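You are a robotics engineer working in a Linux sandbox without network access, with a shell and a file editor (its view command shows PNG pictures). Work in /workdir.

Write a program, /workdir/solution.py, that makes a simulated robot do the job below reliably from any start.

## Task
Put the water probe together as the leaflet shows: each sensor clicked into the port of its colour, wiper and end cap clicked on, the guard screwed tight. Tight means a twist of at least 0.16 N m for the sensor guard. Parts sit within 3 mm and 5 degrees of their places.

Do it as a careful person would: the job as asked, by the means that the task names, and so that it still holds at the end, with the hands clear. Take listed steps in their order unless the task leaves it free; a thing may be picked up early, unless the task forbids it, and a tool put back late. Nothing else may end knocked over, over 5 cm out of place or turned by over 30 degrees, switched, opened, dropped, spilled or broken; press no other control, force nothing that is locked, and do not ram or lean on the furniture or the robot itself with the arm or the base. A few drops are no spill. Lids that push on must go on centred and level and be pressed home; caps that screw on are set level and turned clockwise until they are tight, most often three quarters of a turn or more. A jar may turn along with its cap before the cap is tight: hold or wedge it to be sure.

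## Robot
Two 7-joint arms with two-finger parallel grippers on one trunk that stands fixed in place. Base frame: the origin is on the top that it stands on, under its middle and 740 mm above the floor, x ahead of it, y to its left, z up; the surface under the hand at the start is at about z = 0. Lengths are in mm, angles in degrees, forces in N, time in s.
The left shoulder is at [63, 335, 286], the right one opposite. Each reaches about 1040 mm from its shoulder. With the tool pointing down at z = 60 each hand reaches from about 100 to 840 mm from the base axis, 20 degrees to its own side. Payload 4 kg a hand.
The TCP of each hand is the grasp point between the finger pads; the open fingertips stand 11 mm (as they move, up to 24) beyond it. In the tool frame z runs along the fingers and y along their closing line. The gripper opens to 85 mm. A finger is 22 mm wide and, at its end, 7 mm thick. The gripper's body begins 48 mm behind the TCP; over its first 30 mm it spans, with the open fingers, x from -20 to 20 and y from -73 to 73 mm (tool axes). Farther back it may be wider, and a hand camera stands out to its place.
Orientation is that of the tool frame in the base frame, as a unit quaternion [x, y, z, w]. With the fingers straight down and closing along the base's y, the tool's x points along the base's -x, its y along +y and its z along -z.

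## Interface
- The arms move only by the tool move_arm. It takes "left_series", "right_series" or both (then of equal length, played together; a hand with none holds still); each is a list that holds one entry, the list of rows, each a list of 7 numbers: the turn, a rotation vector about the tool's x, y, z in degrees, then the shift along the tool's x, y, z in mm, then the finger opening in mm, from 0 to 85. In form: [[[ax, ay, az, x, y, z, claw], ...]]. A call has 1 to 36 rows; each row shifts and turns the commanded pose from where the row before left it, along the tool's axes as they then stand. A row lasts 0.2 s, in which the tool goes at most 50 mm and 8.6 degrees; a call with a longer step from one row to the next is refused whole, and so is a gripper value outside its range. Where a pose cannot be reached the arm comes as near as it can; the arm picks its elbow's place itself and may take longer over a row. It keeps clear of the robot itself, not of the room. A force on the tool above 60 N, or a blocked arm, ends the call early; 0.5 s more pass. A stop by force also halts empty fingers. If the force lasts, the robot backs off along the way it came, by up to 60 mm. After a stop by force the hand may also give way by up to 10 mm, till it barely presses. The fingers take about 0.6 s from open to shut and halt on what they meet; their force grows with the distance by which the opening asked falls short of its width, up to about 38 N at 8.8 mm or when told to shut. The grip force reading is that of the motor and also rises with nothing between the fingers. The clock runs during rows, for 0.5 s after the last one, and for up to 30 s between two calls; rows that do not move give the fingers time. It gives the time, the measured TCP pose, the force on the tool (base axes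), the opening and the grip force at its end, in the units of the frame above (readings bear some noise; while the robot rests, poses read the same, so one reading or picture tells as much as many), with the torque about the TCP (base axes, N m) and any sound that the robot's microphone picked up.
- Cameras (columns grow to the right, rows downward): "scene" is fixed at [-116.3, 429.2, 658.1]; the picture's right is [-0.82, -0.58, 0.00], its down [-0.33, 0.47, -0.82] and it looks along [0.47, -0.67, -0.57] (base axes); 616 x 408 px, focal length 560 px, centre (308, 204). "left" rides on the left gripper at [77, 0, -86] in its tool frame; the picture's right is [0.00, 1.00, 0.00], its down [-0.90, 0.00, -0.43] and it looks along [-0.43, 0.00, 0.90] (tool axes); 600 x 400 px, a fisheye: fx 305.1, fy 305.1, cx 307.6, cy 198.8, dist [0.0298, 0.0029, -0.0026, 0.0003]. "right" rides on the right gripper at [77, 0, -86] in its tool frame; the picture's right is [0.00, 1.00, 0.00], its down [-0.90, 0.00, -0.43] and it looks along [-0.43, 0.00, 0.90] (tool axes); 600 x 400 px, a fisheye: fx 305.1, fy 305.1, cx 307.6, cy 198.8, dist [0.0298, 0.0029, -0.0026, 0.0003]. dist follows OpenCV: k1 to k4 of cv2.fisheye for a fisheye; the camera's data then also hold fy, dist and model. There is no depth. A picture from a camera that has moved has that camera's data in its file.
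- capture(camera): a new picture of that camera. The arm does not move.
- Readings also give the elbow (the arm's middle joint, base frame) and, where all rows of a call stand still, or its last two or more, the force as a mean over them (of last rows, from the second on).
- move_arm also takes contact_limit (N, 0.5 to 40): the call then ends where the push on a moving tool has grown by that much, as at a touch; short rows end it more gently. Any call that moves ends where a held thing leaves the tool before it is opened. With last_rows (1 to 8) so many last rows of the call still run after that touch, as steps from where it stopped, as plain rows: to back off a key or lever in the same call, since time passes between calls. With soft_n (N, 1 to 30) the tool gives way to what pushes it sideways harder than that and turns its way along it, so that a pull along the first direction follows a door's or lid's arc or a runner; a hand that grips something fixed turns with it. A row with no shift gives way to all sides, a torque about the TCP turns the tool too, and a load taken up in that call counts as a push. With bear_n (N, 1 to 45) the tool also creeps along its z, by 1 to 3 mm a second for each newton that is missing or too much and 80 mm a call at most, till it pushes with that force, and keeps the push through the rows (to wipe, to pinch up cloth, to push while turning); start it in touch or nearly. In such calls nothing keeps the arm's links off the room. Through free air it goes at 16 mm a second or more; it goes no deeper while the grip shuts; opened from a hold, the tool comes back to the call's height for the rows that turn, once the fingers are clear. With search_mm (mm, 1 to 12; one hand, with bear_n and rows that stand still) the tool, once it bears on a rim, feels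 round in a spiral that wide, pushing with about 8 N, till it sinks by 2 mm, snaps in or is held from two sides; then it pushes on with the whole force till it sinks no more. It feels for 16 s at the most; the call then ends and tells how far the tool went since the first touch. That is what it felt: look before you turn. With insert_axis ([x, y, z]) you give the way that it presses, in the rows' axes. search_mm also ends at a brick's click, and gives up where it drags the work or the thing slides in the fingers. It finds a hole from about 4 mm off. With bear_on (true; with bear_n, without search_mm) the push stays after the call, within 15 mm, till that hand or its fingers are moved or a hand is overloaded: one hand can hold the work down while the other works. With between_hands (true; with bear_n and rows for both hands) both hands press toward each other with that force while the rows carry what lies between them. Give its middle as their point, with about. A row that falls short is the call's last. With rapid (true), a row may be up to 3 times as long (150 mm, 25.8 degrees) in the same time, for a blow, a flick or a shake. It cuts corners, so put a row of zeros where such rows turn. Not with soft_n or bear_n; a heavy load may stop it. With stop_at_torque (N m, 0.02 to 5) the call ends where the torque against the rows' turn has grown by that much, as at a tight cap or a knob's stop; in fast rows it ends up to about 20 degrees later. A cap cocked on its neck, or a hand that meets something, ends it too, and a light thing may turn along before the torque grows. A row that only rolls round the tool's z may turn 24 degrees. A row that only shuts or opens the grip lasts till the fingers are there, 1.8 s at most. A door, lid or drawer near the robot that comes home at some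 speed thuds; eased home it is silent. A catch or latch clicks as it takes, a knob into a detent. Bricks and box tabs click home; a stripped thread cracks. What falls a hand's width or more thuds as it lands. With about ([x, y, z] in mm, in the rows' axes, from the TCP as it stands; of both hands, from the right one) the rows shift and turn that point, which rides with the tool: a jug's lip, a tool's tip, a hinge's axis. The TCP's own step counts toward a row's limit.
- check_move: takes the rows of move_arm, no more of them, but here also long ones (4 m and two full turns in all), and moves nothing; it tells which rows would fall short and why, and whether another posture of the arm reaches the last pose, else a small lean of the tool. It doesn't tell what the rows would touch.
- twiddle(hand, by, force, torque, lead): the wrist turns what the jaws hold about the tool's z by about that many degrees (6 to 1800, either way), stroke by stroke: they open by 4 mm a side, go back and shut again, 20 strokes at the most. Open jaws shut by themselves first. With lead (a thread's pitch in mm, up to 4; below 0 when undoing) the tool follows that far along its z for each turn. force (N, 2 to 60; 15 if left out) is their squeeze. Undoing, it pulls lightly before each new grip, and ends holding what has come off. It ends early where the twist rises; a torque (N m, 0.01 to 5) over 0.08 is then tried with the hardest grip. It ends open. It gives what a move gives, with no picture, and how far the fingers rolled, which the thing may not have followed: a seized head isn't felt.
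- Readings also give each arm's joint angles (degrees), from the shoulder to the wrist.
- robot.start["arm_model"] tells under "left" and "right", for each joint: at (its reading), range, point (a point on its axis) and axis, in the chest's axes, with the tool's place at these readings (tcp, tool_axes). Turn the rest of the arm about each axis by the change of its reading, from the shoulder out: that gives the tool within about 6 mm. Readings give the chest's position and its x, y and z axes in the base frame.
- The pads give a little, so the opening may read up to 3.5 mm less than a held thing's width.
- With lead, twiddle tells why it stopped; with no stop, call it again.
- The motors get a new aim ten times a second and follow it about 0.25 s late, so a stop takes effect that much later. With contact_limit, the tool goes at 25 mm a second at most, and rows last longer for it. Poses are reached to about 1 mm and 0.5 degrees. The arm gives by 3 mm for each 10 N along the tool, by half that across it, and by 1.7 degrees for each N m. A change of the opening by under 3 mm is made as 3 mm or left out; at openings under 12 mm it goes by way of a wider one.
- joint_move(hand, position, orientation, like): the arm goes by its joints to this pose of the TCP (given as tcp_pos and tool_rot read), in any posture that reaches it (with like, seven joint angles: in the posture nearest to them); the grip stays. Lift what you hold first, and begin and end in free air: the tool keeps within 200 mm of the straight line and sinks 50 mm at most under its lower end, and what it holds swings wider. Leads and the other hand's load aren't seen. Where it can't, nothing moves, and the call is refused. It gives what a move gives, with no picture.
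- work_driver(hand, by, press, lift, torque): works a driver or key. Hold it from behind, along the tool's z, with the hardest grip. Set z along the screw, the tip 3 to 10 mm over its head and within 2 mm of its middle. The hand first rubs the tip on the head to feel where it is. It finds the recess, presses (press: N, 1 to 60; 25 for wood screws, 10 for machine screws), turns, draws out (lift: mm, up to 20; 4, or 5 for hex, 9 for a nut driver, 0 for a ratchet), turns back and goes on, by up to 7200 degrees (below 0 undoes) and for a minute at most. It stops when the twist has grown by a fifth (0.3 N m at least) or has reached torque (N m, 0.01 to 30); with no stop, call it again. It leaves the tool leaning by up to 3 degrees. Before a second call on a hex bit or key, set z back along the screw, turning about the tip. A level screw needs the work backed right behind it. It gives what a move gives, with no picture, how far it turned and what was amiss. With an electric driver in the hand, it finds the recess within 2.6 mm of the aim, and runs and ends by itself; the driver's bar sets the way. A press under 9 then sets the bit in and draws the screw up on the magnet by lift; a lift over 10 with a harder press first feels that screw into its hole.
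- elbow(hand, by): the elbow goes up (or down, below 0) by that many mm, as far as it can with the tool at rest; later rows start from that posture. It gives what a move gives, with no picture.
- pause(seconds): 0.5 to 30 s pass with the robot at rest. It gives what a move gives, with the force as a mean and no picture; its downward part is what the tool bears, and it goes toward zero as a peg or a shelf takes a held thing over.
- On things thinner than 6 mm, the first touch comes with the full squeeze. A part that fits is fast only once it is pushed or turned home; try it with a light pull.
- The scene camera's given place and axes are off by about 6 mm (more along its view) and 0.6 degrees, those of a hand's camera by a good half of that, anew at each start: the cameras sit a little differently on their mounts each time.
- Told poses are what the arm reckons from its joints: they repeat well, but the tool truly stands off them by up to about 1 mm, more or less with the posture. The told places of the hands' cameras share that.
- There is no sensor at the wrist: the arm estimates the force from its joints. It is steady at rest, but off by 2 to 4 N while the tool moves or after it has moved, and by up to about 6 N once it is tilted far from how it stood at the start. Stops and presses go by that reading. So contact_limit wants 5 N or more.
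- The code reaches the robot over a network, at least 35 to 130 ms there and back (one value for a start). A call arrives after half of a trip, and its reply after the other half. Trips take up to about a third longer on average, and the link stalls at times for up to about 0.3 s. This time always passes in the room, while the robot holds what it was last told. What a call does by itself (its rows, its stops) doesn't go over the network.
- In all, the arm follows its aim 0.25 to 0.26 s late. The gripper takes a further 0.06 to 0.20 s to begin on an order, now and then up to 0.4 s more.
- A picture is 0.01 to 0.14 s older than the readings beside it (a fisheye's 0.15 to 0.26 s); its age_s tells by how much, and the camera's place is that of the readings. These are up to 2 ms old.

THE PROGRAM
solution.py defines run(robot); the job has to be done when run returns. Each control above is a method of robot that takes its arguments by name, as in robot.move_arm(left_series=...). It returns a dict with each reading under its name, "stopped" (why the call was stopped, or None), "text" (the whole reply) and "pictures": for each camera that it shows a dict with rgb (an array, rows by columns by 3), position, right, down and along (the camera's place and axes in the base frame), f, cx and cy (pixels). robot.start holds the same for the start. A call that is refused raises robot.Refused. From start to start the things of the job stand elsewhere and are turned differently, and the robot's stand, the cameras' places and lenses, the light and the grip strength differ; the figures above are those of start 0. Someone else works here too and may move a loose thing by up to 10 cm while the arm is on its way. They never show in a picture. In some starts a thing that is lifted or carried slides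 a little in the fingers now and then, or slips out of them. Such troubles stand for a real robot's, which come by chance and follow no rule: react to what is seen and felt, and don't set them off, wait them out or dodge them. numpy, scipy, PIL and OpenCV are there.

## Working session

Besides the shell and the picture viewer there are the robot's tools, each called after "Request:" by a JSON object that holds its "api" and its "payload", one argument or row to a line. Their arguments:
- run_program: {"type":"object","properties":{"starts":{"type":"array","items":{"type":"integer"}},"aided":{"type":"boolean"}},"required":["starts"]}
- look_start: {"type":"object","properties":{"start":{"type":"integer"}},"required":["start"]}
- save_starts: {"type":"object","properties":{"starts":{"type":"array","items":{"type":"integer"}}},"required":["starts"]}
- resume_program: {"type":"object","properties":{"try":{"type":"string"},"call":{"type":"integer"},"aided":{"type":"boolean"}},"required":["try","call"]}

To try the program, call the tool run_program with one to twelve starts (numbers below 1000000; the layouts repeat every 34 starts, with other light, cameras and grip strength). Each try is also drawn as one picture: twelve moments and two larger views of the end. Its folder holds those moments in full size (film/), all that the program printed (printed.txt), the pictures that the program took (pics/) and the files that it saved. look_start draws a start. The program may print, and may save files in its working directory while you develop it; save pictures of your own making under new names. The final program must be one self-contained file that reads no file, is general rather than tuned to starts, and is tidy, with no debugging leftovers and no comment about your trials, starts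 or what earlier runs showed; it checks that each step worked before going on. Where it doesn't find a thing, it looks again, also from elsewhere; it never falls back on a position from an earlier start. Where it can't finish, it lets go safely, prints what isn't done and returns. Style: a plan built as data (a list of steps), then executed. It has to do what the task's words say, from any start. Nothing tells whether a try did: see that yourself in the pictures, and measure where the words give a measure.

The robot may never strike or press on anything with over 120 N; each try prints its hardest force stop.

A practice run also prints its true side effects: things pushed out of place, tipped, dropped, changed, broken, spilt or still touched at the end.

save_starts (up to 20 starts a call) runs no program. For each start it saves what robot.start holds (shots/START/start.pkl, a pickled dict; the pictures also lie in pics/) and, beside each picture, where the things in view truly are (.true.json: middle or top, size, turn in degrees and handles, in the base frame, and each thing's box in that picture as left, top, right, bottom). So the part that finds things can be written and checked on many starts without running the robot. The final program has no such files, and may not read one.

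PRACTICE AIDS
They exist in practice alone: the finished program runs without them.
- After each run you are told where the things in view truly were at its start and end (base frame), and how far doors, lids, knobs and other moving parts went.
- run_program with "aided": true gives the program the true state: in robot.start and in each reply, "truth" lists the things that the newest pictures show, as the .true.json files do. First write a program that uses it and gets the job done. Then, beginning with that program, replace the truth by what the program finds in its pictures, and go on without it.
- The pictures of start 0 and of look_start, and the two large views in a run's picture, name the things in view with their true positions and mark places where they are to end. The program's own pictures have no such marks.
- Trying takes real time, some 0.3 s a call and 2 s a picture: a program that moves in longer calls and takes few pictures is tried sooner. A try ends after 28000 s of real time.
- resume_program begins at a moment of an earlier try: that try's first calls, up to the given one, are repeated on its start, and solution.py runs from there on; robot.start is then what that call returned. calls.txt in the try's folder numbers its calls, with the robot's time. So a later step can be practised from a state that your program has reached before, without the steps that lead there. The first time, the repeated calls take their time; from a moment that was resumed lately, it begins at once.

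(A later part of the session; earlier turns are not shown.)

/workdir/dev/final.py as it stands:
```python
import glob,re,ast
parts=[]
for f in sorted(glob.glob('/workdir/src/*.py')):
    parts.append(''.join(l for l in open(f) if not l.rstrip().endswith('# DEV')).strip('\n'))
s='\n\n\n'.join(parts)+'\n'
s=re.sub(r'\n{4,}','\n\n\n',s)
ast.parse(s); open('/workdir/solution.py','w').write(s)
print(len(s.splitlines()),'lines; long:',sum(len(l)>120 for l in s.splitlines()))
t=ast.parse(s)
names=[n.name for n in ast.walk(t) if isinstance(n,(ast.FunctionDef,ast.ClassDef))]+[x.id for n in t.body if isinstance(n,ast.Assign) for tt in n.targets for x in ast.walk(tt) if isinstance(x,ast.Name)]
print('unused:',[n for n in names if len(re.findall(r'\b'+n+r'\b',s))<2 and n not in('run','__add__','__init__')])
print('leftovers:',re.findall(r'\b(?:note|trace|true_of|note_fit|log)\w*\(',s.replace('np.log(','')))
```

```bash
cd /workdir && python dev/final.py; grep -n -E "SETBACK|STEP|push|grip cost|board|moving aside" runs/048_start67/log.txt | cut -c1-220 | tail -75 | head -60
```

```text
2010 lines; long: 0
unused: []
leftovers: []
1398:>> grip cost inf [cpu 335]
1410:>> push right [ 1.3 -0.2 -0. ] [ 0.5 -0.3 -0.8] [  0. -31.   0.]  [cpu 336]
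1413:>> pushed [395.7 119.7   9. ]  [cpu 336]
1427:>> grip cost inf [cpu 338]
1428:>> grip cost inf [cpu 339]
1429:>> grip cost inf [cpu 342]
1430:>> grip cost inf [cpu 343]
1439:>> push left [ 0.1  1.4 -0.4] [ 0.5  0.3 -0.8] [ 0. 31.  0.]  [cpu 344]
1442:>> pushed [396.4 145.7   9. ]  [cpu 344]
1443:>> SETBACK there is no way to grip the end cap [cpu 344]
1446:>> STEP click on the end cap [cpu 344]
1473:>> grip cost inf [cpu 348]
1474:>> grip cost inf [cpu 349]
1475:>> grip cost inf [cpu 352]
1476:>> grip cost inf [cpu 353]
1487:>> push right [-0.2 -0.2 -0. ] [ 0.5 -0.3 -0.9] [  0. -18.   0.]  [cpu 354]
1490:>> pushed [395.4 131.1   9. ]  [cpu 354]
1507:>> grip cost inf [cpu 356]
1508:>> grip cost inf [cpu 357]
1509:>> grip cost inf [cpu 360]
1510:>> grip cost inf [cpu 361]
1523:>> push left [ 1.2  0.2 -0.2] [ 0.5  0.3 -0.8] [ 0. 18.  0.]  [cpu 362]
1526:>> pushed [396.8 142.6   9. ]  [cpu 362]
1537:>> grip cost inf [cpu 363]
1538:>> grip cost inf [cpu 364]
1539:>> grip cost inf [cpu 368]
1540:>> grip cost inf [cpu 369]
1541:>> grip cost inf [cpu 370]
1548:>> push left [-0.7  0.3  0.4] [ 0.5  0.3 -0.8] [ 0. 18.  0.]  [cpu 370]
1551:>> pushed [395.9 153.3   9. ]  [cpu 370]
1562:>> grip cost inf [cpu 372]
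1563:>> grip cost inf [cpu 373]
1564:>> grip cost inf [cpu 376]
1565:>> grip cost inf [cpu 377]
1577:>> push right [ 1.3 -1.3  0.3] [ 0.5 -0.3 -0.8] [  0. -31.   0.]  [cpu 378]
1580:>> pushed [396.  127.3   9. ]  [cpu 378]
1598:>> grip cost inf [cpu 380]
1599:>> grip cost inf [cpu 381]
1600:>> grip cost inf [cpu 384]
1601:>> grip cost inf [cpu 386]
1610:>> push right [-0.7  0.6  0.4] [ 0.5 -0.3 -0.8] [  0. -18.   0.]  [cpu 386]
1613:>> pushed [396.4 114.9   9. ]  [cpu 386]
1614:>> SETBACK there is no way to grip the end cap [cpu 386]
1617:>> STEP click on the end cap [cpu 386]
1643:>> grip cost inf [cpu 389]
1644:>> grip cost inf [cpu 390]
1645:>> grip cost inf [cpu 394]
1646:>> grip cost inf [cpu 395]
1654:>> push left [-0.3 -0.1  0.3] [ 0.5  0.3 -0.8] [ 0. 18.  0.]  [cpu 395]
1657:>> pushed [395.6 127.2   9. ]  [cpu 395]
1674:>> grip cost inf [cpu 397]
1675:>> grip cost inf [cpu 398]
1676:>> grip cost inf [cpu 402]
1677:>> grip cost inf [cpu 403]
1685:>> push right [-1.1  0.5  0.2] [ 0.5 -0.3 -0.8] [  0. -18.   0.]  [cpu 403]
1688:>> pushed [397.1 115.4   9. ]  [cpu 403]
1703:>> grip cost inf [cpu 405]
1704:>> grip cost inf [cpu 406]
1705:>> grip cost inf [cpu 409]
1706:>> grip cost inf [cpu 411]
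```

View /workdir/runs/048_start67/film.png

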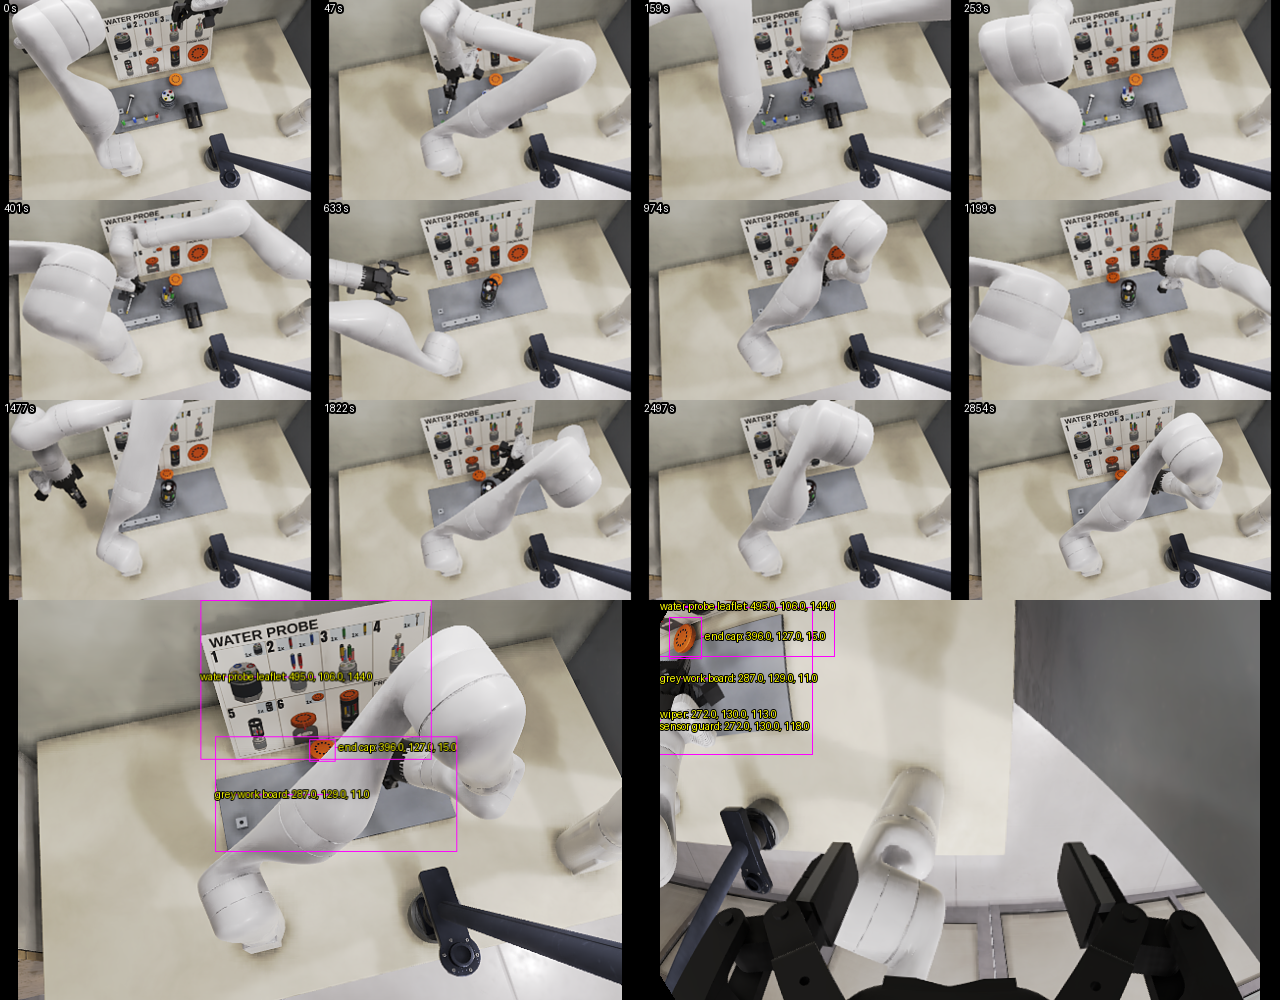

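View /workdir/runs/048_start74/film.png

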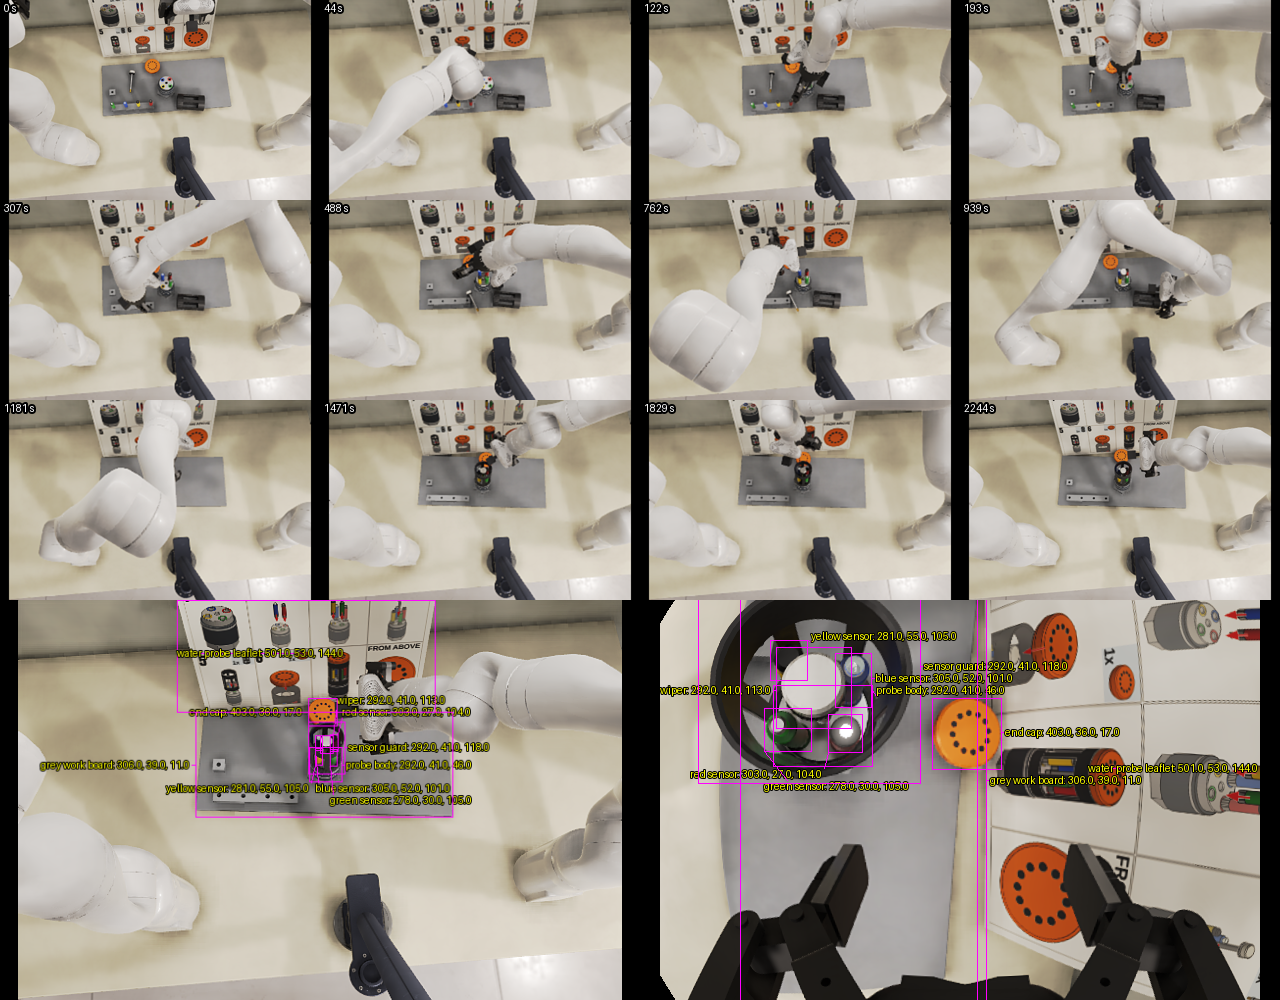

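```bash
cd /workdir && grep -n -E "SETBACK|STEP|>> push|>> board|moving aside|>> grip [lr]|fit[0-9]+ probe|REFUSED|rest end cap" runs/048_start74/log.txt | cut -c1-200 | sed -n 1,110p
```

```text
1:>> STEP find the probe and its parts [cpu 0]
4:>> board [294.1  34.5   0. ] 0.95 [cpu 1]
59:>> board [288.   28.9   0. ] 0.0 0.94 [cpu 7]
60:>> fit1 rest end cap s=0.56 c[365.6  73.3  16.8] tilt 0.1 head -4.0 foot moved [ 1.4  1.1 -0.2]  v[12, 11, 7, 14]
87:>> STEP click in the red and the blue sensor [cpu 48]
96:>> grip right 50 25.8 lean 0.0 0.0 [-0.  0. 14.] [cpu 50]
99:>> fit29 probe  s=0.59 c[271.9  28.5  83.4] tilt 0.0 head 0.0 foot moved [-0.6 -0.9  0. ]  v[19]
118:>> fit35 probe  s=0.63 c[273.   29.5  83.4] tilt 0.0 head -0.0 foot moved [1.1 0.9 0. ]  v[23]
141:>> grip right 50 25.8 lean 0.0 -0.0 [-4.  0. 14.] [cpu 53]
144:>> fit37 probe  s=0.59 c[272.3  29.6  83.4] tilt 0.0 head 0.5 foot moved [-0.7  0.1  0. ]  v[26]
164:>> fit43 probe  s=0.59 c[272.3  30.   83.4] tilt 0.0 head 0.6 foot moved [0.1 0.4 0. ]  v[30]
181:>> STEP click in the green and the yellow sensor [cpu 54]
190:>> grip right 50 25.8 lean 24.0 -0.41 [-4.  0. 14.] [cpu 62]
193:>> fit45 probe  s=0.58 c[272.5  29.1  83.4] tilt 0.0 head 0.6 foot moved [ 0.2 -0.9  0. ]  v[33]
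216:>> fit51 probe  s=0.53 c[272.4  30.5  83.4] tilt 0.0 head 0.5 foot moved [-0.2  1.4  0. ]  v[37]
241:>> grip right 50 25.8 lean 0.0 0.0 [ 4. -0. 18.] [cpu 66]
244:>> fit53 probe  s=0.53 c[272.2  30.5  83.4] tilt 0.0 head 0.0 foot moved [-0.2 -0.1  0. ]  v[40]
262:>> fit59 probe  s=0.53 c[271.8  30.1  83.4] tilt 0.0 head -0.1 foot moved [-0.3 -0.4  0. ]  v[44]
277:>> STEP click in the wiper [cpu 67]
289:>> grip right 77 35.6 lean 80.0 -0.98 [ 4.   0.  17.8] [cpu 69]
292:>> fit62 probe  s=0.52 c[272.4  29.8  83.4] tilt 0.0 head -0.1 foot moved [ 0.6 -0.3  0. ]  v[47]
307:>> SETBACK the right arm was stopped: stopped (right hand): the held thing left the tool; the commanded pose is now the measured one [cpu 70]
310:>> STEP click in the wiper [cpu 70]
322:>> fit65 probe  s=0.51 c[272.7  29.9  83.4] tilt 0.0 head -0.5 foot moved [0.3 0.1 0. ]  v[54]
323:>> fit66 rest end cap s=0.68 c[365.3  73.3  17. ] tilt 0.0 head -68.4 foot moved [ 1.8 -2.   0. ]  v[50, 53, 52, 51]
365:>> push right [0.  0.3 0. ] [ 0.3 -0.1 -1. ] [-2.5 17.8  0. ]  [cpu 92]
368:>> pushed [204.1  69.8  13.4]  [cpu 92]
385:>> push right [ 0.2 -0.3 -1.1] [-0.1 -0.5 -0.8] [86.6 28.   0. ]  [cpu 108]
388:>> pushed [283.6  94.5  15.8]  [cpu 108]
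574:>> SETBACK the wiper is nowhere to be seen [cpu 171]
578:>> STEP click in the wiper [cpu 171]
591:>> fit183 probe  s=0.16 c[278.9  27.7  83.4] tilt 0.0 head -1.9 foot moved [ 6.2 -2.1  0. ]  v[91]
602:>> board [306.5  43.4   0. ] -2.0 0.92 [cpu 175]
605:>> fit184 probe  s=0.52 c[286.7  39.3  83.4] tilt 0.0 head -3.1 foot moved [-4.6 -5.6  0. ]  v[96]
606:>> fit185 rest end cap s=0.58 c[382.1  77.6  17. ] tilt 0.1 head 28.4 foot moved [1.5 0.2 0. ]  v[90, 89, 88, 87]
647:>> moving aside wiper [ 255.7 -306.9    3.8] [0.  1.  0.1] [cpu 196]
648:>> grip left 36 14.4 lean 80.0 -0.98 [-7.   0.  19.9] [cpu 196]
652:>> fit212 probe  s=0.51 c[286.6  38.5  83.4] tilt 0.0 head -3.4 foot moved [-0.1 -0.8  0. ]  v[99]
666:>> REFUSED 3 [ -24.4   -9.5 -100.8  124.2   90.6   -1.3   -9.8] [cpu 198]
669:>> REFUSED 3 [ 20.7   6.7 -75.  117.9  61.9  21.5  -1.8] [cpu 198]
713:>> grip left 77 35.6 lean 60.0 -0.87 [ 4.   0.  19.8] [cpu 205]
716:>> fit230 probe  s=0.52 c[286.9  38.8  83.4] tilt 0.0 head -3.5 foot moved [0.2 0.4 0. ]  v[108]
738:>> fit236 probe  s=0.44 c[286.5  39.4  83.4] tilt 0.0 head -3.6 foot moved [-0.4  0.6  0. ]  v[112]
755:>> STEP screw the guard tight [cpu 206]
769:>> grip left 85 82 lean 70.0 -0.94 [ 4.  -0.  13.2] [cpu 210]
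772:>> fit239 probe  s=0.45 c[286.3  38.   83.4] tilt 0.0 head -3.5 foot moved [-0.1 -1.4  0. ]  v[115]
917:>> STEP click on the end cap [cpu 215]
928:>> fit254 rest end cap s=0.64 c[387.5  73.5  17. ] tilt 0.0 head -21.6 foot moved [ 5.4 -4.1 -0. ]  v[133, 134]
938:>> push left [ 0.4  0.4 -0.8] [ 0.3 -0.  -1. ] [  0. -18.   0.]  [cpu 226]
941:>> pushed [387.5  61.5  17. ]  [cpu 226]
953:>> fit255 rest end cap s=0.65 c[387.   61.6  17. ] tilt 0.0 head -7.3 foot moved [-0.5  0.1 -0. ]  v[135, 136]
966:>> push left [ 0.4 -0.   0.3] [ 0.3 -0.1 -1. ] [  0. -31.   0.]  [cpu 239]
969:>> pushed [387.   36.6  17. ]  [cpu 239]
978:>> fit256 rest end cap s=0.05 c[385.4  39.3  17. ] tilt 0.0 head 113.4 foot moved [-1.6  2.7  0. ]  v[137, 138]
979:>> fit257 rest end cap s=0.43 c[387.   54.8  17. ] tilt 0.0 head 154.3 foot moved [-3.5  0.1 -0. ]  v[138, 137]
984:>> fit258 rest end cap s=0.60 c[387.2  54.5  17. ] tilt 0.0 head -3.7 foot moved [ 0.2 -0.3 -0. ]  v[139, 140]
996:>> push left [ 0.2 -0.2  0.4] [ 0.4  0.6 -0.7] [ 0. 31.  0.]  [cpu 252]
999:>> pushed [387.2  79.5  17. ]  [cpu 252]
1007:>> fit259 rest end cap s=0.67 c[388.7  74.8  17. ] tilt 0.0 head 3.5 foot moved [ 1.5 -4.7 -0. ]  v[141, 142]
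1019:>> push left [-0.  -0.4  0.9] [ 0.3 -0.2 -1. ] [  0. -18.   0.]  [cpu 262]
1022:>> pushed [388.7  62.8  17. ]  [cpu 262]
1031:>> fit260 rest end cap s=0.66 c[388.   67.1  17. ] tilt 0.0 head 2.5 foot moved [-0.7  4.2 -0. ]  v[143, 144]
1053:>> push right [ 0.5 -1.3 -0.7] [ 0.3 -0.5 -0.8] [  0. -56.   0.]  [cpu 275]
1056:>> pushed [388.   17.1  17. ]  [cpu 275]
1057:>> SETBACK there is no way to grip the end cap [cpu 275]
1060:>> STEP click on the end cap [cpu 275]
1073:>> fit261 probe  s=0.51 c[291.4  39.8  83.4] tilt 0.0 head -3.9 foot moved [5.1 1.8 0. ]  v[149]
1074:>> fit262 rest end cap s=0.67 c[387.1  17.8  17. ] tilt 0.0 head -14.6 foot moved [ 2.6 -0.1  0. ]  v[145, 148, 146, 147]
1079:>> fit263 rest end cap s=0.69 c[387.6  18.1  17. ] tilt 0.0 head 0.1 foot moved [ 0.5  0.3 -0. ]  v[150, 151]
1094:>> push right [-0.1 -1.2 -0.1] [ 0.4 -0.6 -0.7] [  0. -18.   0.]  [cpu 289]
1097:>> pushed [387.6   6.1  17. ]  [cpu 289]
1108:>> fit264 rest end cap s=0.70 c[388.4   8.1  17. ] tilt 0.0 head 13.9 foot moved [ 0.8  2.  -0. ]  v[152, 153]
1123:>> push right [ 0.3 -0.2 -0.6] [ 0.4 -0.6 -0.7] [  0. -18.   0.]  [cpu 301]
1126:>> pushed [388.4  -3.9  17. ]  [cpu 301]
1137:>> fit265 rest end cap s=0.70 c[389.5  -3.   17. ] tilt 0.0 head 8.2 foot moved [ 1.1  0.9 -0. ]  v[154, 155]
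1155:>> push left [0.1 0.3 0.8] [ 0.4  0.6 -0.7] [ 0. 91.  0.]  [cpu 313]
1158:>> pushed [389.5  82.   17. ]  [cpu 313]
1169:>> fit266 rest end cap s=0.08 c[390.  79.  17.] tilt 0.0 head 35.4 foot moved [ 0.6 -2.9 -0. ]  v[156, 157]
1170:>> fit267 rest end cap s=0.65 c[388.9  62.   17. ] tilt 0.0 head -23.3 foot moved [ 1.1 -0.6 -0. ]  v[156, 157]
1175:>> fit268 rest end cap s=0.64 c[388.6  62.4  17. ] tilt 0.0 head -11.7 foot moved [-0.4  0.4 -0. ]  v[158, 159]
1192:>> push right [ 0.2 -0.3 -0.1] [ 0.5 -0.3 -0.8] [  0. -31.   0.]  [cpu 326]
1195:>> pushed [388.6  37.4  17. ]  [cpu 326]
1204:>> fit269 rest end cap s=0.72 c[391.8  35.6  17. ] tilt 0.0 head -146.4 foot moved [ 3.2 -1.8  0. ]  v[160, 161]
1216:>> push right [-0.3  0.  -0.3] [ 0.3  0.5 -0.8] [ 0. 31.  0.]  [cpu 337]
1219:>> pushed [391.8  60.6  17. ]  [cpu 337]
1220:>> SETBACK there is no way to grip the end cap [cpu 337]
1223:>> STEP click on the end cap [cpu 337]
1240:>> fit270 probe  s=0.56 c[292.   39.7  83.4] tilt 0.0 head -5.3 foot moved [ 0.6 -0.1  0. ]  v[166]
1241:>> fit271 rest end cap s=0.60 c[391.2  46.7  17. ] tilt 0.0 head -2.7 foot moved [ 1.8  0.2 -0. ]  v[162, 165, 163, 164]
1250:>> fit272 rest end cap s=0.66 c[389.8  48.6  17. ] tilt 0.0 head 144.5 foot moved [-1.4  1.9 -0. ]  v[167, 168]
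1263:>> push right [ 0.3 -0.2 -0.3] [ 0.5 -0.3 -0.9] [  0. -18.   0.]  [cpu 353]
1266:>> pushed [389.8  36.6  17. ]  [cpu 353]
1281:>> fit273 rest end cap s=0.75 c[389.4  43.8  17. ] tilt 0.0 head -139.8 foot moved [-0.5  7.2  0. ]  v[169, 170]
1300:>> push right [0.3 0.8 0.6] [ 0.3 -0.5 -0.8] [  0. -31.   0.]  [cpu 365]
1303:>> pushed [389.4  18.8  17. ]  [cpu 365]
1312:>> fit274 rest end cap s=0.68 c[391.7  28.8  17. ] tilt 0.0 head 22.4 foot moved [2.3 9.9 0. ]  v[171, 172]
1331:>> push left [ 0.6  0.1 -0.5] [ 0.3  0.6 -0.7] [ 0. 56.  0.]  [cpu 379]
1334:>> pushed [391.7  78.8  17. ]  [cpu 379]
1342:>> fit275 rest end cap s=0.59 c[391.5  63.7  17. ] tilt 0.0 head -4.1 foot moved [ -0.2 -15.   -0. ]  v[173, 174]
1354:>> push left [ 0.4 -1.4 -0.6] [ 0.2 -0.3 -1. ] [  0. -31.   0.]  [cpu 390]
1357:>> pushed [391.5  38.7  17. ]  [cpu 390]
1365:>> fit276 rest end cap s=0.73 c[392.9  48.   17. ] tilt 0.0 head -124.3 foot moved [1.4 9.3 0. ]  v[175, 176]
1385:>> push right [ 0.4 -0.4 -0.2] [ 0.4 -0.6 -0.7] [  0. -56.   0.]  [cpu 403]
1388:>> pushed [392.9  -2.   17. ]  [cpu 403]
1389:>> SETBACK there is no way to grip the end cap [cpu 403]
1392:>> STEP click on the end cap [cpu 403]
1405:>> fit277 probe  s=0.52 c[292.8  40.3  83.4] tilt 0.0 head -5.2 foot moved [0.8 0.6 0. ]  v[181]
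1406:>> fit278 rest end cap s=0.70 c[400.3   1.   17. ] tilt 0.0 head 23.0 foot moved [ 5.1 -0.1  0. ]  v[177, 180, 178, 179]
1418:>> fit279 rest end cap s=0.70 c[398.5  -0.2  17. ] tilt 0.0 head -9.7 foot moved [-1.7 -1.2 -0. ]  v[182, 183]
1428:>> push left [ 0.5 -0.5 -1.2] [ 0.3  0.5 -0.8] [ 0. 56.  0.]  [cpu 415]
```

```bash
cd /workdir && grep -n -E "SETBACK|STEP|>> push|>> board|moving aside|>> grip [lr]|fit[0-9]+ probe|REFUSED|rest end cap" runs/048_start67/log.txt | cut -c1-200 | sed -n '/click on the end cap/,$p' | head -50; cat src/15_parts.py src/30_solids.py
```

```text
573:>> STEP click on the end cap [cpu 114]
582:>> fit106 rest end cap s=0.69 c[359.8  71.1  16.9] tilt 0.0 head 50.0 foot moved [-0.3 -1.  -0.1]  v[79, 80]
584:>> grip right 13.5 82 lean 0.0 -0.0 [-4.  -0.  15.2] [cpu 116]
592:>> fit107 probe  s=0.55 c[272.1 128.7  83.3] tilt 0.0 head 0.2 foot moved [ 0.8 -0.6  0. ]  v[81]
597:>> fit108 rest end cap s=0.71 c[359.4  71.9  17. ] tilt 0.0 head 19.5 foot moved [-0.3  0.8 -0. ]  v[82]
600:>> fit109 rest end cap s=0.70 c[358.9  71.6  17. ] tilt 0.1 head 13.4 foot moved [-0.5 -0.3 -0. ]  v[83]
606:>> SETBACK the right arm was stopped: stopped (right hand): the held thing left the tool; the commanded pose is now the measured one [cpu 117]
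609:>> STEP click on the end cap [cpu 117]
621:>> fit110 probe  s=0.52 c[272.8 129.1  83.3] tilt 0.0 head 1.7 foot moved [0.7 0.4 0. ]  v[88]
622:>> fit111 rest end cap s=0.40 c[393.2  90.3   9. ] tilt 0.0 head -24.0 foot moved [ 4.4 -0.7  0. ]  v[84, 87, 85, 86]
636:>> fit112 rest end cap s=0.38 c[392.3  91.8   9. ] tilt 0.0 head -31.8 foot moved [-0.9  1.6  0. ]  v[89, 90]
652:>> push left [ 0.1  0.1 -0. ] [ 0.5  0.3 -0.8] [ 0. 18.  0.]  [cpu 128]
655:>> pushed [392.3 103.8   9. ]  [cpu 128]
668:>> fit113 rest end cap s=0.37 c[392.  102.1   9. ] tilt 0.1 head -42.2 foot moved [-0.4 -1.7  0. ]  v[91, 92]
669:>> fit114 rest end cap s=0.37 c[392.  102.1   9. ] tilt 0.1 head -42.4 foot moved [2.4 1.5 0. ]  v[92, 91]
677:>> fit115 rest end cap s=0.39 c[392.4 102.    9. ] tilt 0.1 head -33.0 foot moved [ 0.4 -0.1  0. ]  v[93, 94]
689:>> push left [ 0.2  0.9 -0.3] [ 0.5  0.3 -0.8] [ 0. 31.  0.]  [cpu 139]
692:>> pushed [392.4 127.    9. ]  [cpu 139]
707:>> fit116 rest end cap s=0.39 c[392.2 125.    9. ] tilt 0.1 head -31.1 foot moved [-0.2 -2.   0. ]  v[95, 96]
719:>> push left [0.3 0.2 0.2] [ 0.5  0.3 -0.8] [ 0. 31.  0.]  [cpu 148]
722:>> pushed [392.2 150.    9. ]  [cpu 148]
731:>> fit117 rest end cap s=0.43 c[392.1 148.5   9. ] tilt 0.1 head -19.2 foot moved [-0.1 -1.5  0. ]  v[97, 98]
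745:>> push left [-0.9  0.6  0.6] [ 0.4  0.6 -0.7] [ 0. 18.  0.]  [cpu 157]
748:>> pushed [392.1 160.5   9. ]  [cpu 157]
757:>> fit118 rest end cap s=0.43 c[391.9 156.9   9. ] tilt 0.1 head -16.4 foot moved [-0.2 -3.6  0. ]  v[99, 100]
779:>> push right [-0.6  0.7 -1.6] [ 0.4  0.6 -0.7] [ 0. 18.  0.]  [cpu 166]
782:>> pushed [391.9 168.9   9. ]  [cpu 166]
783:>> SETBACK there is no way to grip the end cap [cpu 166]
786:>> STEP click on the end cap [cpu 166]
803:>> fit119 probe  s=0.45 c[271.9 129.3  83.3] tilt 0.0 head 1.5 foot moved [-0.9  0.2  0. ]  v[105]
804:>> fit120 rest end cap s=0.43 c[392.7 166.3   9.1] tilt 0.0 head -65.2 foot moved [3.  3.2 0.1]  v[101, 102, 104, 103]
814:>> fit121 rest end cap s=0.42 c[392.7 165.    9. ] tilt 0.0 head 12.4 foot moved [ 0.  -1.3  0. ]  v[106, 107]
825:>> push right [ 0.6 -0.5 -0.7] [ 0.5 -0.3 -0.8] [  0. -18.   0.]  [cpu 177]
828:>> pushed [392.7 153.    9. ]  [cpu 178]
836:>> fit122 rest end cap s=0.42 c[392.5 153.5   9. ] tilt 0.0 head -4.6 foot moved [-0.3  0.5  0. ]  v[108, 109]
848:>> push right [ 0.2  0.2 -1.2] [ 0.5 -0.3 -0.8] [  0. -31.   0.]  [cpu 186]
851:>> pushed [392.5 128.5   9. ]  [cpu 186]
865:>> fit123 rest end cap s=0.40 c[392.9 129.    9.1] tilt 0.0 head -15.2 foot moved [0.5 0.5 0.1]  v[110, 111]
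878:>> push right [-0.   0.1  0.6] [ 0.3 -0.5 -0.8] [  0. -31.   0.]  [cpu 196]
881:>> pushed [392.9 104.    9. ]  [cpu 196]
896:>> fit124 rest end cap s=0.40 c[392.6 103.7   9. ] tilt 0.1 head -6.7 foot moved [-0.3 -0.3  0. ]  v[112, 113]
909:>> push left [ 0.3 -0.3 -0.8] [ 0.5  0.3 -0.8] [ 0. 31.  0.]  [cpu 204]
912:>> pushed [392.6 128.7   9. ]  [cpu 204]
927:>> fit125 rest end cap s=0.40 c[392.9 127.4   9. ] tilt 0.1 head -30.9 foot moved [ 0.2 -1.3 -0. ]  v[114, 115]
944:>> push right [ 0.6 -0.   0.5] [ 0.3 -0.5 -0.9] [  0. -31.   0.]  [cpu 214]
947:>> pushed [392.9 102.4   9. ]  [cpu 214]
948:>> SETBACK there is no way to grip the end cap [cpu 214]
951:>> STEP click on the end cap [cpu 214]
966:>> fit126 probe  s=0.57 c[273.7 129.5  83.3] tilt 0.0 head 2.4 foot moved [1.8 0.3 0. ]  v[120]
967:>> fit127 rest end cap s=0.40 c[396.  104.9   9. ] tilt 0.0 head -14.1 foot moved [4.8 0.3 0. ]  v[116, 119, 117, 118]
# ---------------------------------------------------------------- the kit

PLUG = 12.0     # the length of a plug


@dataclass(frozen=True)
class Part:
    """A turned part. Heights run along its axis from the foot, the end that goes on first."""

    name: str
    profile: tuple      # (from height, to height, radius, colour) for each section
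    seat: float         # the height of its foot over the probe's top when it is home
    holds: tuple = field(compare=False)     # the heights at which the fingers may take it, the best first
    port: str = "centre"

    @property
    def length(self):
        return self.profile[-1][1]

    @property
    def hold(self):
        return self.holds[0]

    @property
    def width(self):
        return 2 * next(radius for _, high, radius, _ in self.profile if high > self.hold)

    @property
    def plug(self):
        """How deep it sinks into a socket."""
        return PLUG * (self.profile[0][3] == "gold")

    def solids(self, place, bars=True):
        solids = Solids()
        for low, high, radius, colour in self.profile:
            if bars or colour != "bars":
                solids.add_rod(*carry(place, [low * EZ, high * EZ]), radius, colour)
        return solids

    def balls(self, place):
        """Balls that fill the part."""
        balls = []
        for low, high, radius, _ in self.profile:
            size = min(radius, (high - low) / 2, 8)
            ring = turn(EZ, np.arange(0, 360, 30.0)) @ EX * (radius - size) if radius > size + 1 else np.zeros((1, 3))
            for z in np.linspace(low + size, high - size, int((high - low) / size / 1.5) + 1):
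                balls += [(*point, size) for point in carry(place, ring + z * EZ)]
        return np.array(balls)

    def resting(self, place, ground):
        """The frame near place at which the part rests on the ground."""
        def heights(points):
            eye = place[:3, 3] + 1e5 * EZ
            return eye[2] - ground.hit(eye, unit(points - eye))[0]

        middle = carry(place, self.length / 2 * EZ)
        if upright(place):
            return frame(pos=(*middle[:2], heights(middle[None])[0]))
        belly = np.vstack([radius * turn(EZ, np.arange(-32, 33, 8.0)) @ EX + (z - self.length / 2) * EZ
                           for low, high, radius, _ in self.profile for z in np.linspace(low, high, 12)])
        pitches = np.arange(-24, 24.1, 0.5)
        rots = axis_frame(middle, place[:3, 2])[:3, :3] @ turn(EY, pitches)
        points = belly @ rots.transpose(0, 2, 1) + middle
        lifts = (heights(points) - points[..., 2]).max(axis=1)
        best = np.argmin(lifts + 0.12 * np.abs(pitches))
        return frame(rots[best], middle + lifts[best] * EZ - self.length / 2 * rots[best][:, 2])


def sensor(colour, *head):
    profile = ((0, PLUG, 3.4, "gold"), (PLUG, 22, 5.9, "steel"), (22, 60, 5.9, colour), *head)
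    return Part(f"{colour} sensor", profile, seat=-PLUG, holds=(50, 36, 22), port=colour)


RED = sensor("red", (60, 66, 5.3, "black"))
BLUE = sensor("blue")
GREEN = sensor("green", (60, 68, 3.1, "steel"))
YELLOW = sensor("yellow", (60, 65.5, 5.3, "black"), (65.5, 67, 4.2, "steel"))
SENSORS = (RED, BLUE, GREEN, YELLOW)
WIPER = Part("wiper", ((0, PLUG, 3.4, "gold"), (PLUG, 20, 4.8, "steel"), (20, 70.5, 3.2, "steel"),
                       (70.5, 75, 10.6, "black"), (75, 84, 10.8, "white")), seat=-PLUG, holds=(77, 56, 36))
GUARD = Part("guard", ((0, 20, 29, "black"), (20, 74, 28, "bars"), (74, 96, 29, "black")), seat=-13, holds=(85, 10))
CAP = Part("end cap", ((0, 7, 25.5, "orange"), (7, 18, 29, "orange")), seat=76, holds=(13.5,))
PARTS = (*SENSORS, WIPER, GUARD, CAP)

BOARD_HALF = (100.0, 240.0)
BOARD_TOP = 8.0
RACK_TOP = 22.0
PROBE_TOP = 83.2
PROBE_PROFILE = ((-0.1, 0, 25.2, "white"), (-13, -0.1, 25.2, "black"), (-62, -13, 29, "black"))
PORT_RADIUS = 17.9
THREAD_START = 6.0      # how far the guard stands above its seat before it is turned
NECK = 13.0             # the same where it stands on the rim of the probe's neck
PITCH = 2.0


# ---------------------------------------------------------------- what the arms keep clear of


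class Solids:
    """Boxes and cylinders, each given by the frame of its middle and its half sizes."""

    def __init__(self, boxes=(), cylinders=(), colours=()):
        self.boxes, self.cylinders, self.colours = list(boxes), list(cylinders), list(colours)

    def __add__(self, other):
        return Solids(self.boxes + other.boxes, self.cylinders + other.cylinders, self.colours + other.colours)

    def moved(self, motion):
        boxes, cylinders = ([(motion @ t, half) for t, half in group] for group in (self.boxes, self.cylinders))
        return Solids(boxes, cylinders, self.colours)

    def add_box(self, base, low, high):
        low, high = np.array(low, float), np.array(high, float)
        self.boxes.append((base @ frame(pos=(low + high) / 2), (high - low) / 2))

    def add_rod(self, a, b, radius, colour=None):
        a, b = np.array(a, float), np.array(b, float)
        self.colours.append(colour)
        self.cylinders.append((axis_frame((a + b) / 2, b - a), (radius, np.linalg.norm(b - a) / 2)))

    def gap(self, centres, radii):
        """The least distance to any solid for each set of balls [sets, balls, 3]; below 0 inside."""
        flat = centres.reshape(-1, 3).T.astype(np.float32)
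        least = np.full(flat.shape[1], 1e4, np.float32)
        for t, half in self.boxes + self.cylinders:
            rot = t[:3, :3].T.astype(np.float32)
            local = np.abs(rot @ flat - (rot @ t[:3, 3].astype(np.float32))[:, None])
            if len(half) == 2:
                local = np.array([np.sqrt(local[0] ** 2 + local[1] ** 2), local[2]])
            local -= np.array(half, np.float32)[:, None]
            outside = np.sqrt((np.maximum(local, 0) ** 2).sum(axis=0))
            np.minimum(least, outside + np.minimum(local.max(axis=0), 0), out=least)
        return (least.reshape(centres.shape[:-1]) - radii).min(axis=-1)

    def gap_at(self, tools, balls):
        """The least distance of balls that ride with the tool, for each tool frame."""
        tools = np.asarray(tools)
        centres = balls[:, :3] @ tools[:, :3, :3].transpose(0, 2, 1) + tools[:, None, :3, 3]
        return self.gap(centres, balls[:, 3])

    def hit(self, origin, rays):
        """For each ray, the distance to the first solid and that solid's index (cylinders first; -1 for none)."""
        nearest, index = np.full(rays.shape[:-1], np.inf), np.full(rays.shape[:-1], -1)
        for i, (t, half) in enumerate(self.cylinders + self.boxes):
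            start, along = (origin - t[:3, 3]) @ t[:3, :3], rays @ t[:3, :3] + 1e-9
            flat, size = (slice(2, 3), half[1]) if len(half) == 2 else (slice(0, 3), half)
            middle, reach = -start[flat] / along[..., flat], np.abs(size / along[..., flat])
            enter, leave = (middle - reach).max(axis=-1), (middle + reach).min(axis=-1)
            if len(half) == 2:
                square = (along[..., :2] ** 2).sum(axis=-1)
                middle = -(along[..., :2] @ start[:2]) / square
                chord = middle ** 2 - (start[:2] @ start[:2] - half[0] ** 2) / square
                reach = np.sign(chord) * np.sqrt(np.abs(chord))
                enter, leave = np.maximum(enter, middle - reach), np.minimum(leave, middle + reach)
            first = (enter < leave) & (enter > 0) & (enter < nearest)
            nearest[first], index[first] = enter[first], i
        return nearest, index


def table():
    solids = Solids()
    solids.add_box(frame(), (-2000, -2000, -100), (2000, 2000, 0))
    return solids


def trunk():
    """The camera mast between the arms, with a wall behind it so that no arm wraps round it."""
    solids = Solids()
    solids.add_rod((0, 0, 0), (0, 0, 95), 55)
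    solids.add_box(frame(), (-115, -35, 75), (90, 35, 110))
    solids.add_rod((0, 0, 90), (-215, 0, 900), 26)
    solids.add_box(frame(turn(EY, -15), (0, 0, 90)), (-700, -10, 0), (0, 10, 900))
    solids.add_box(frame(), (-290, -110, 780), (-60, 110, 1050))
    return solids
```

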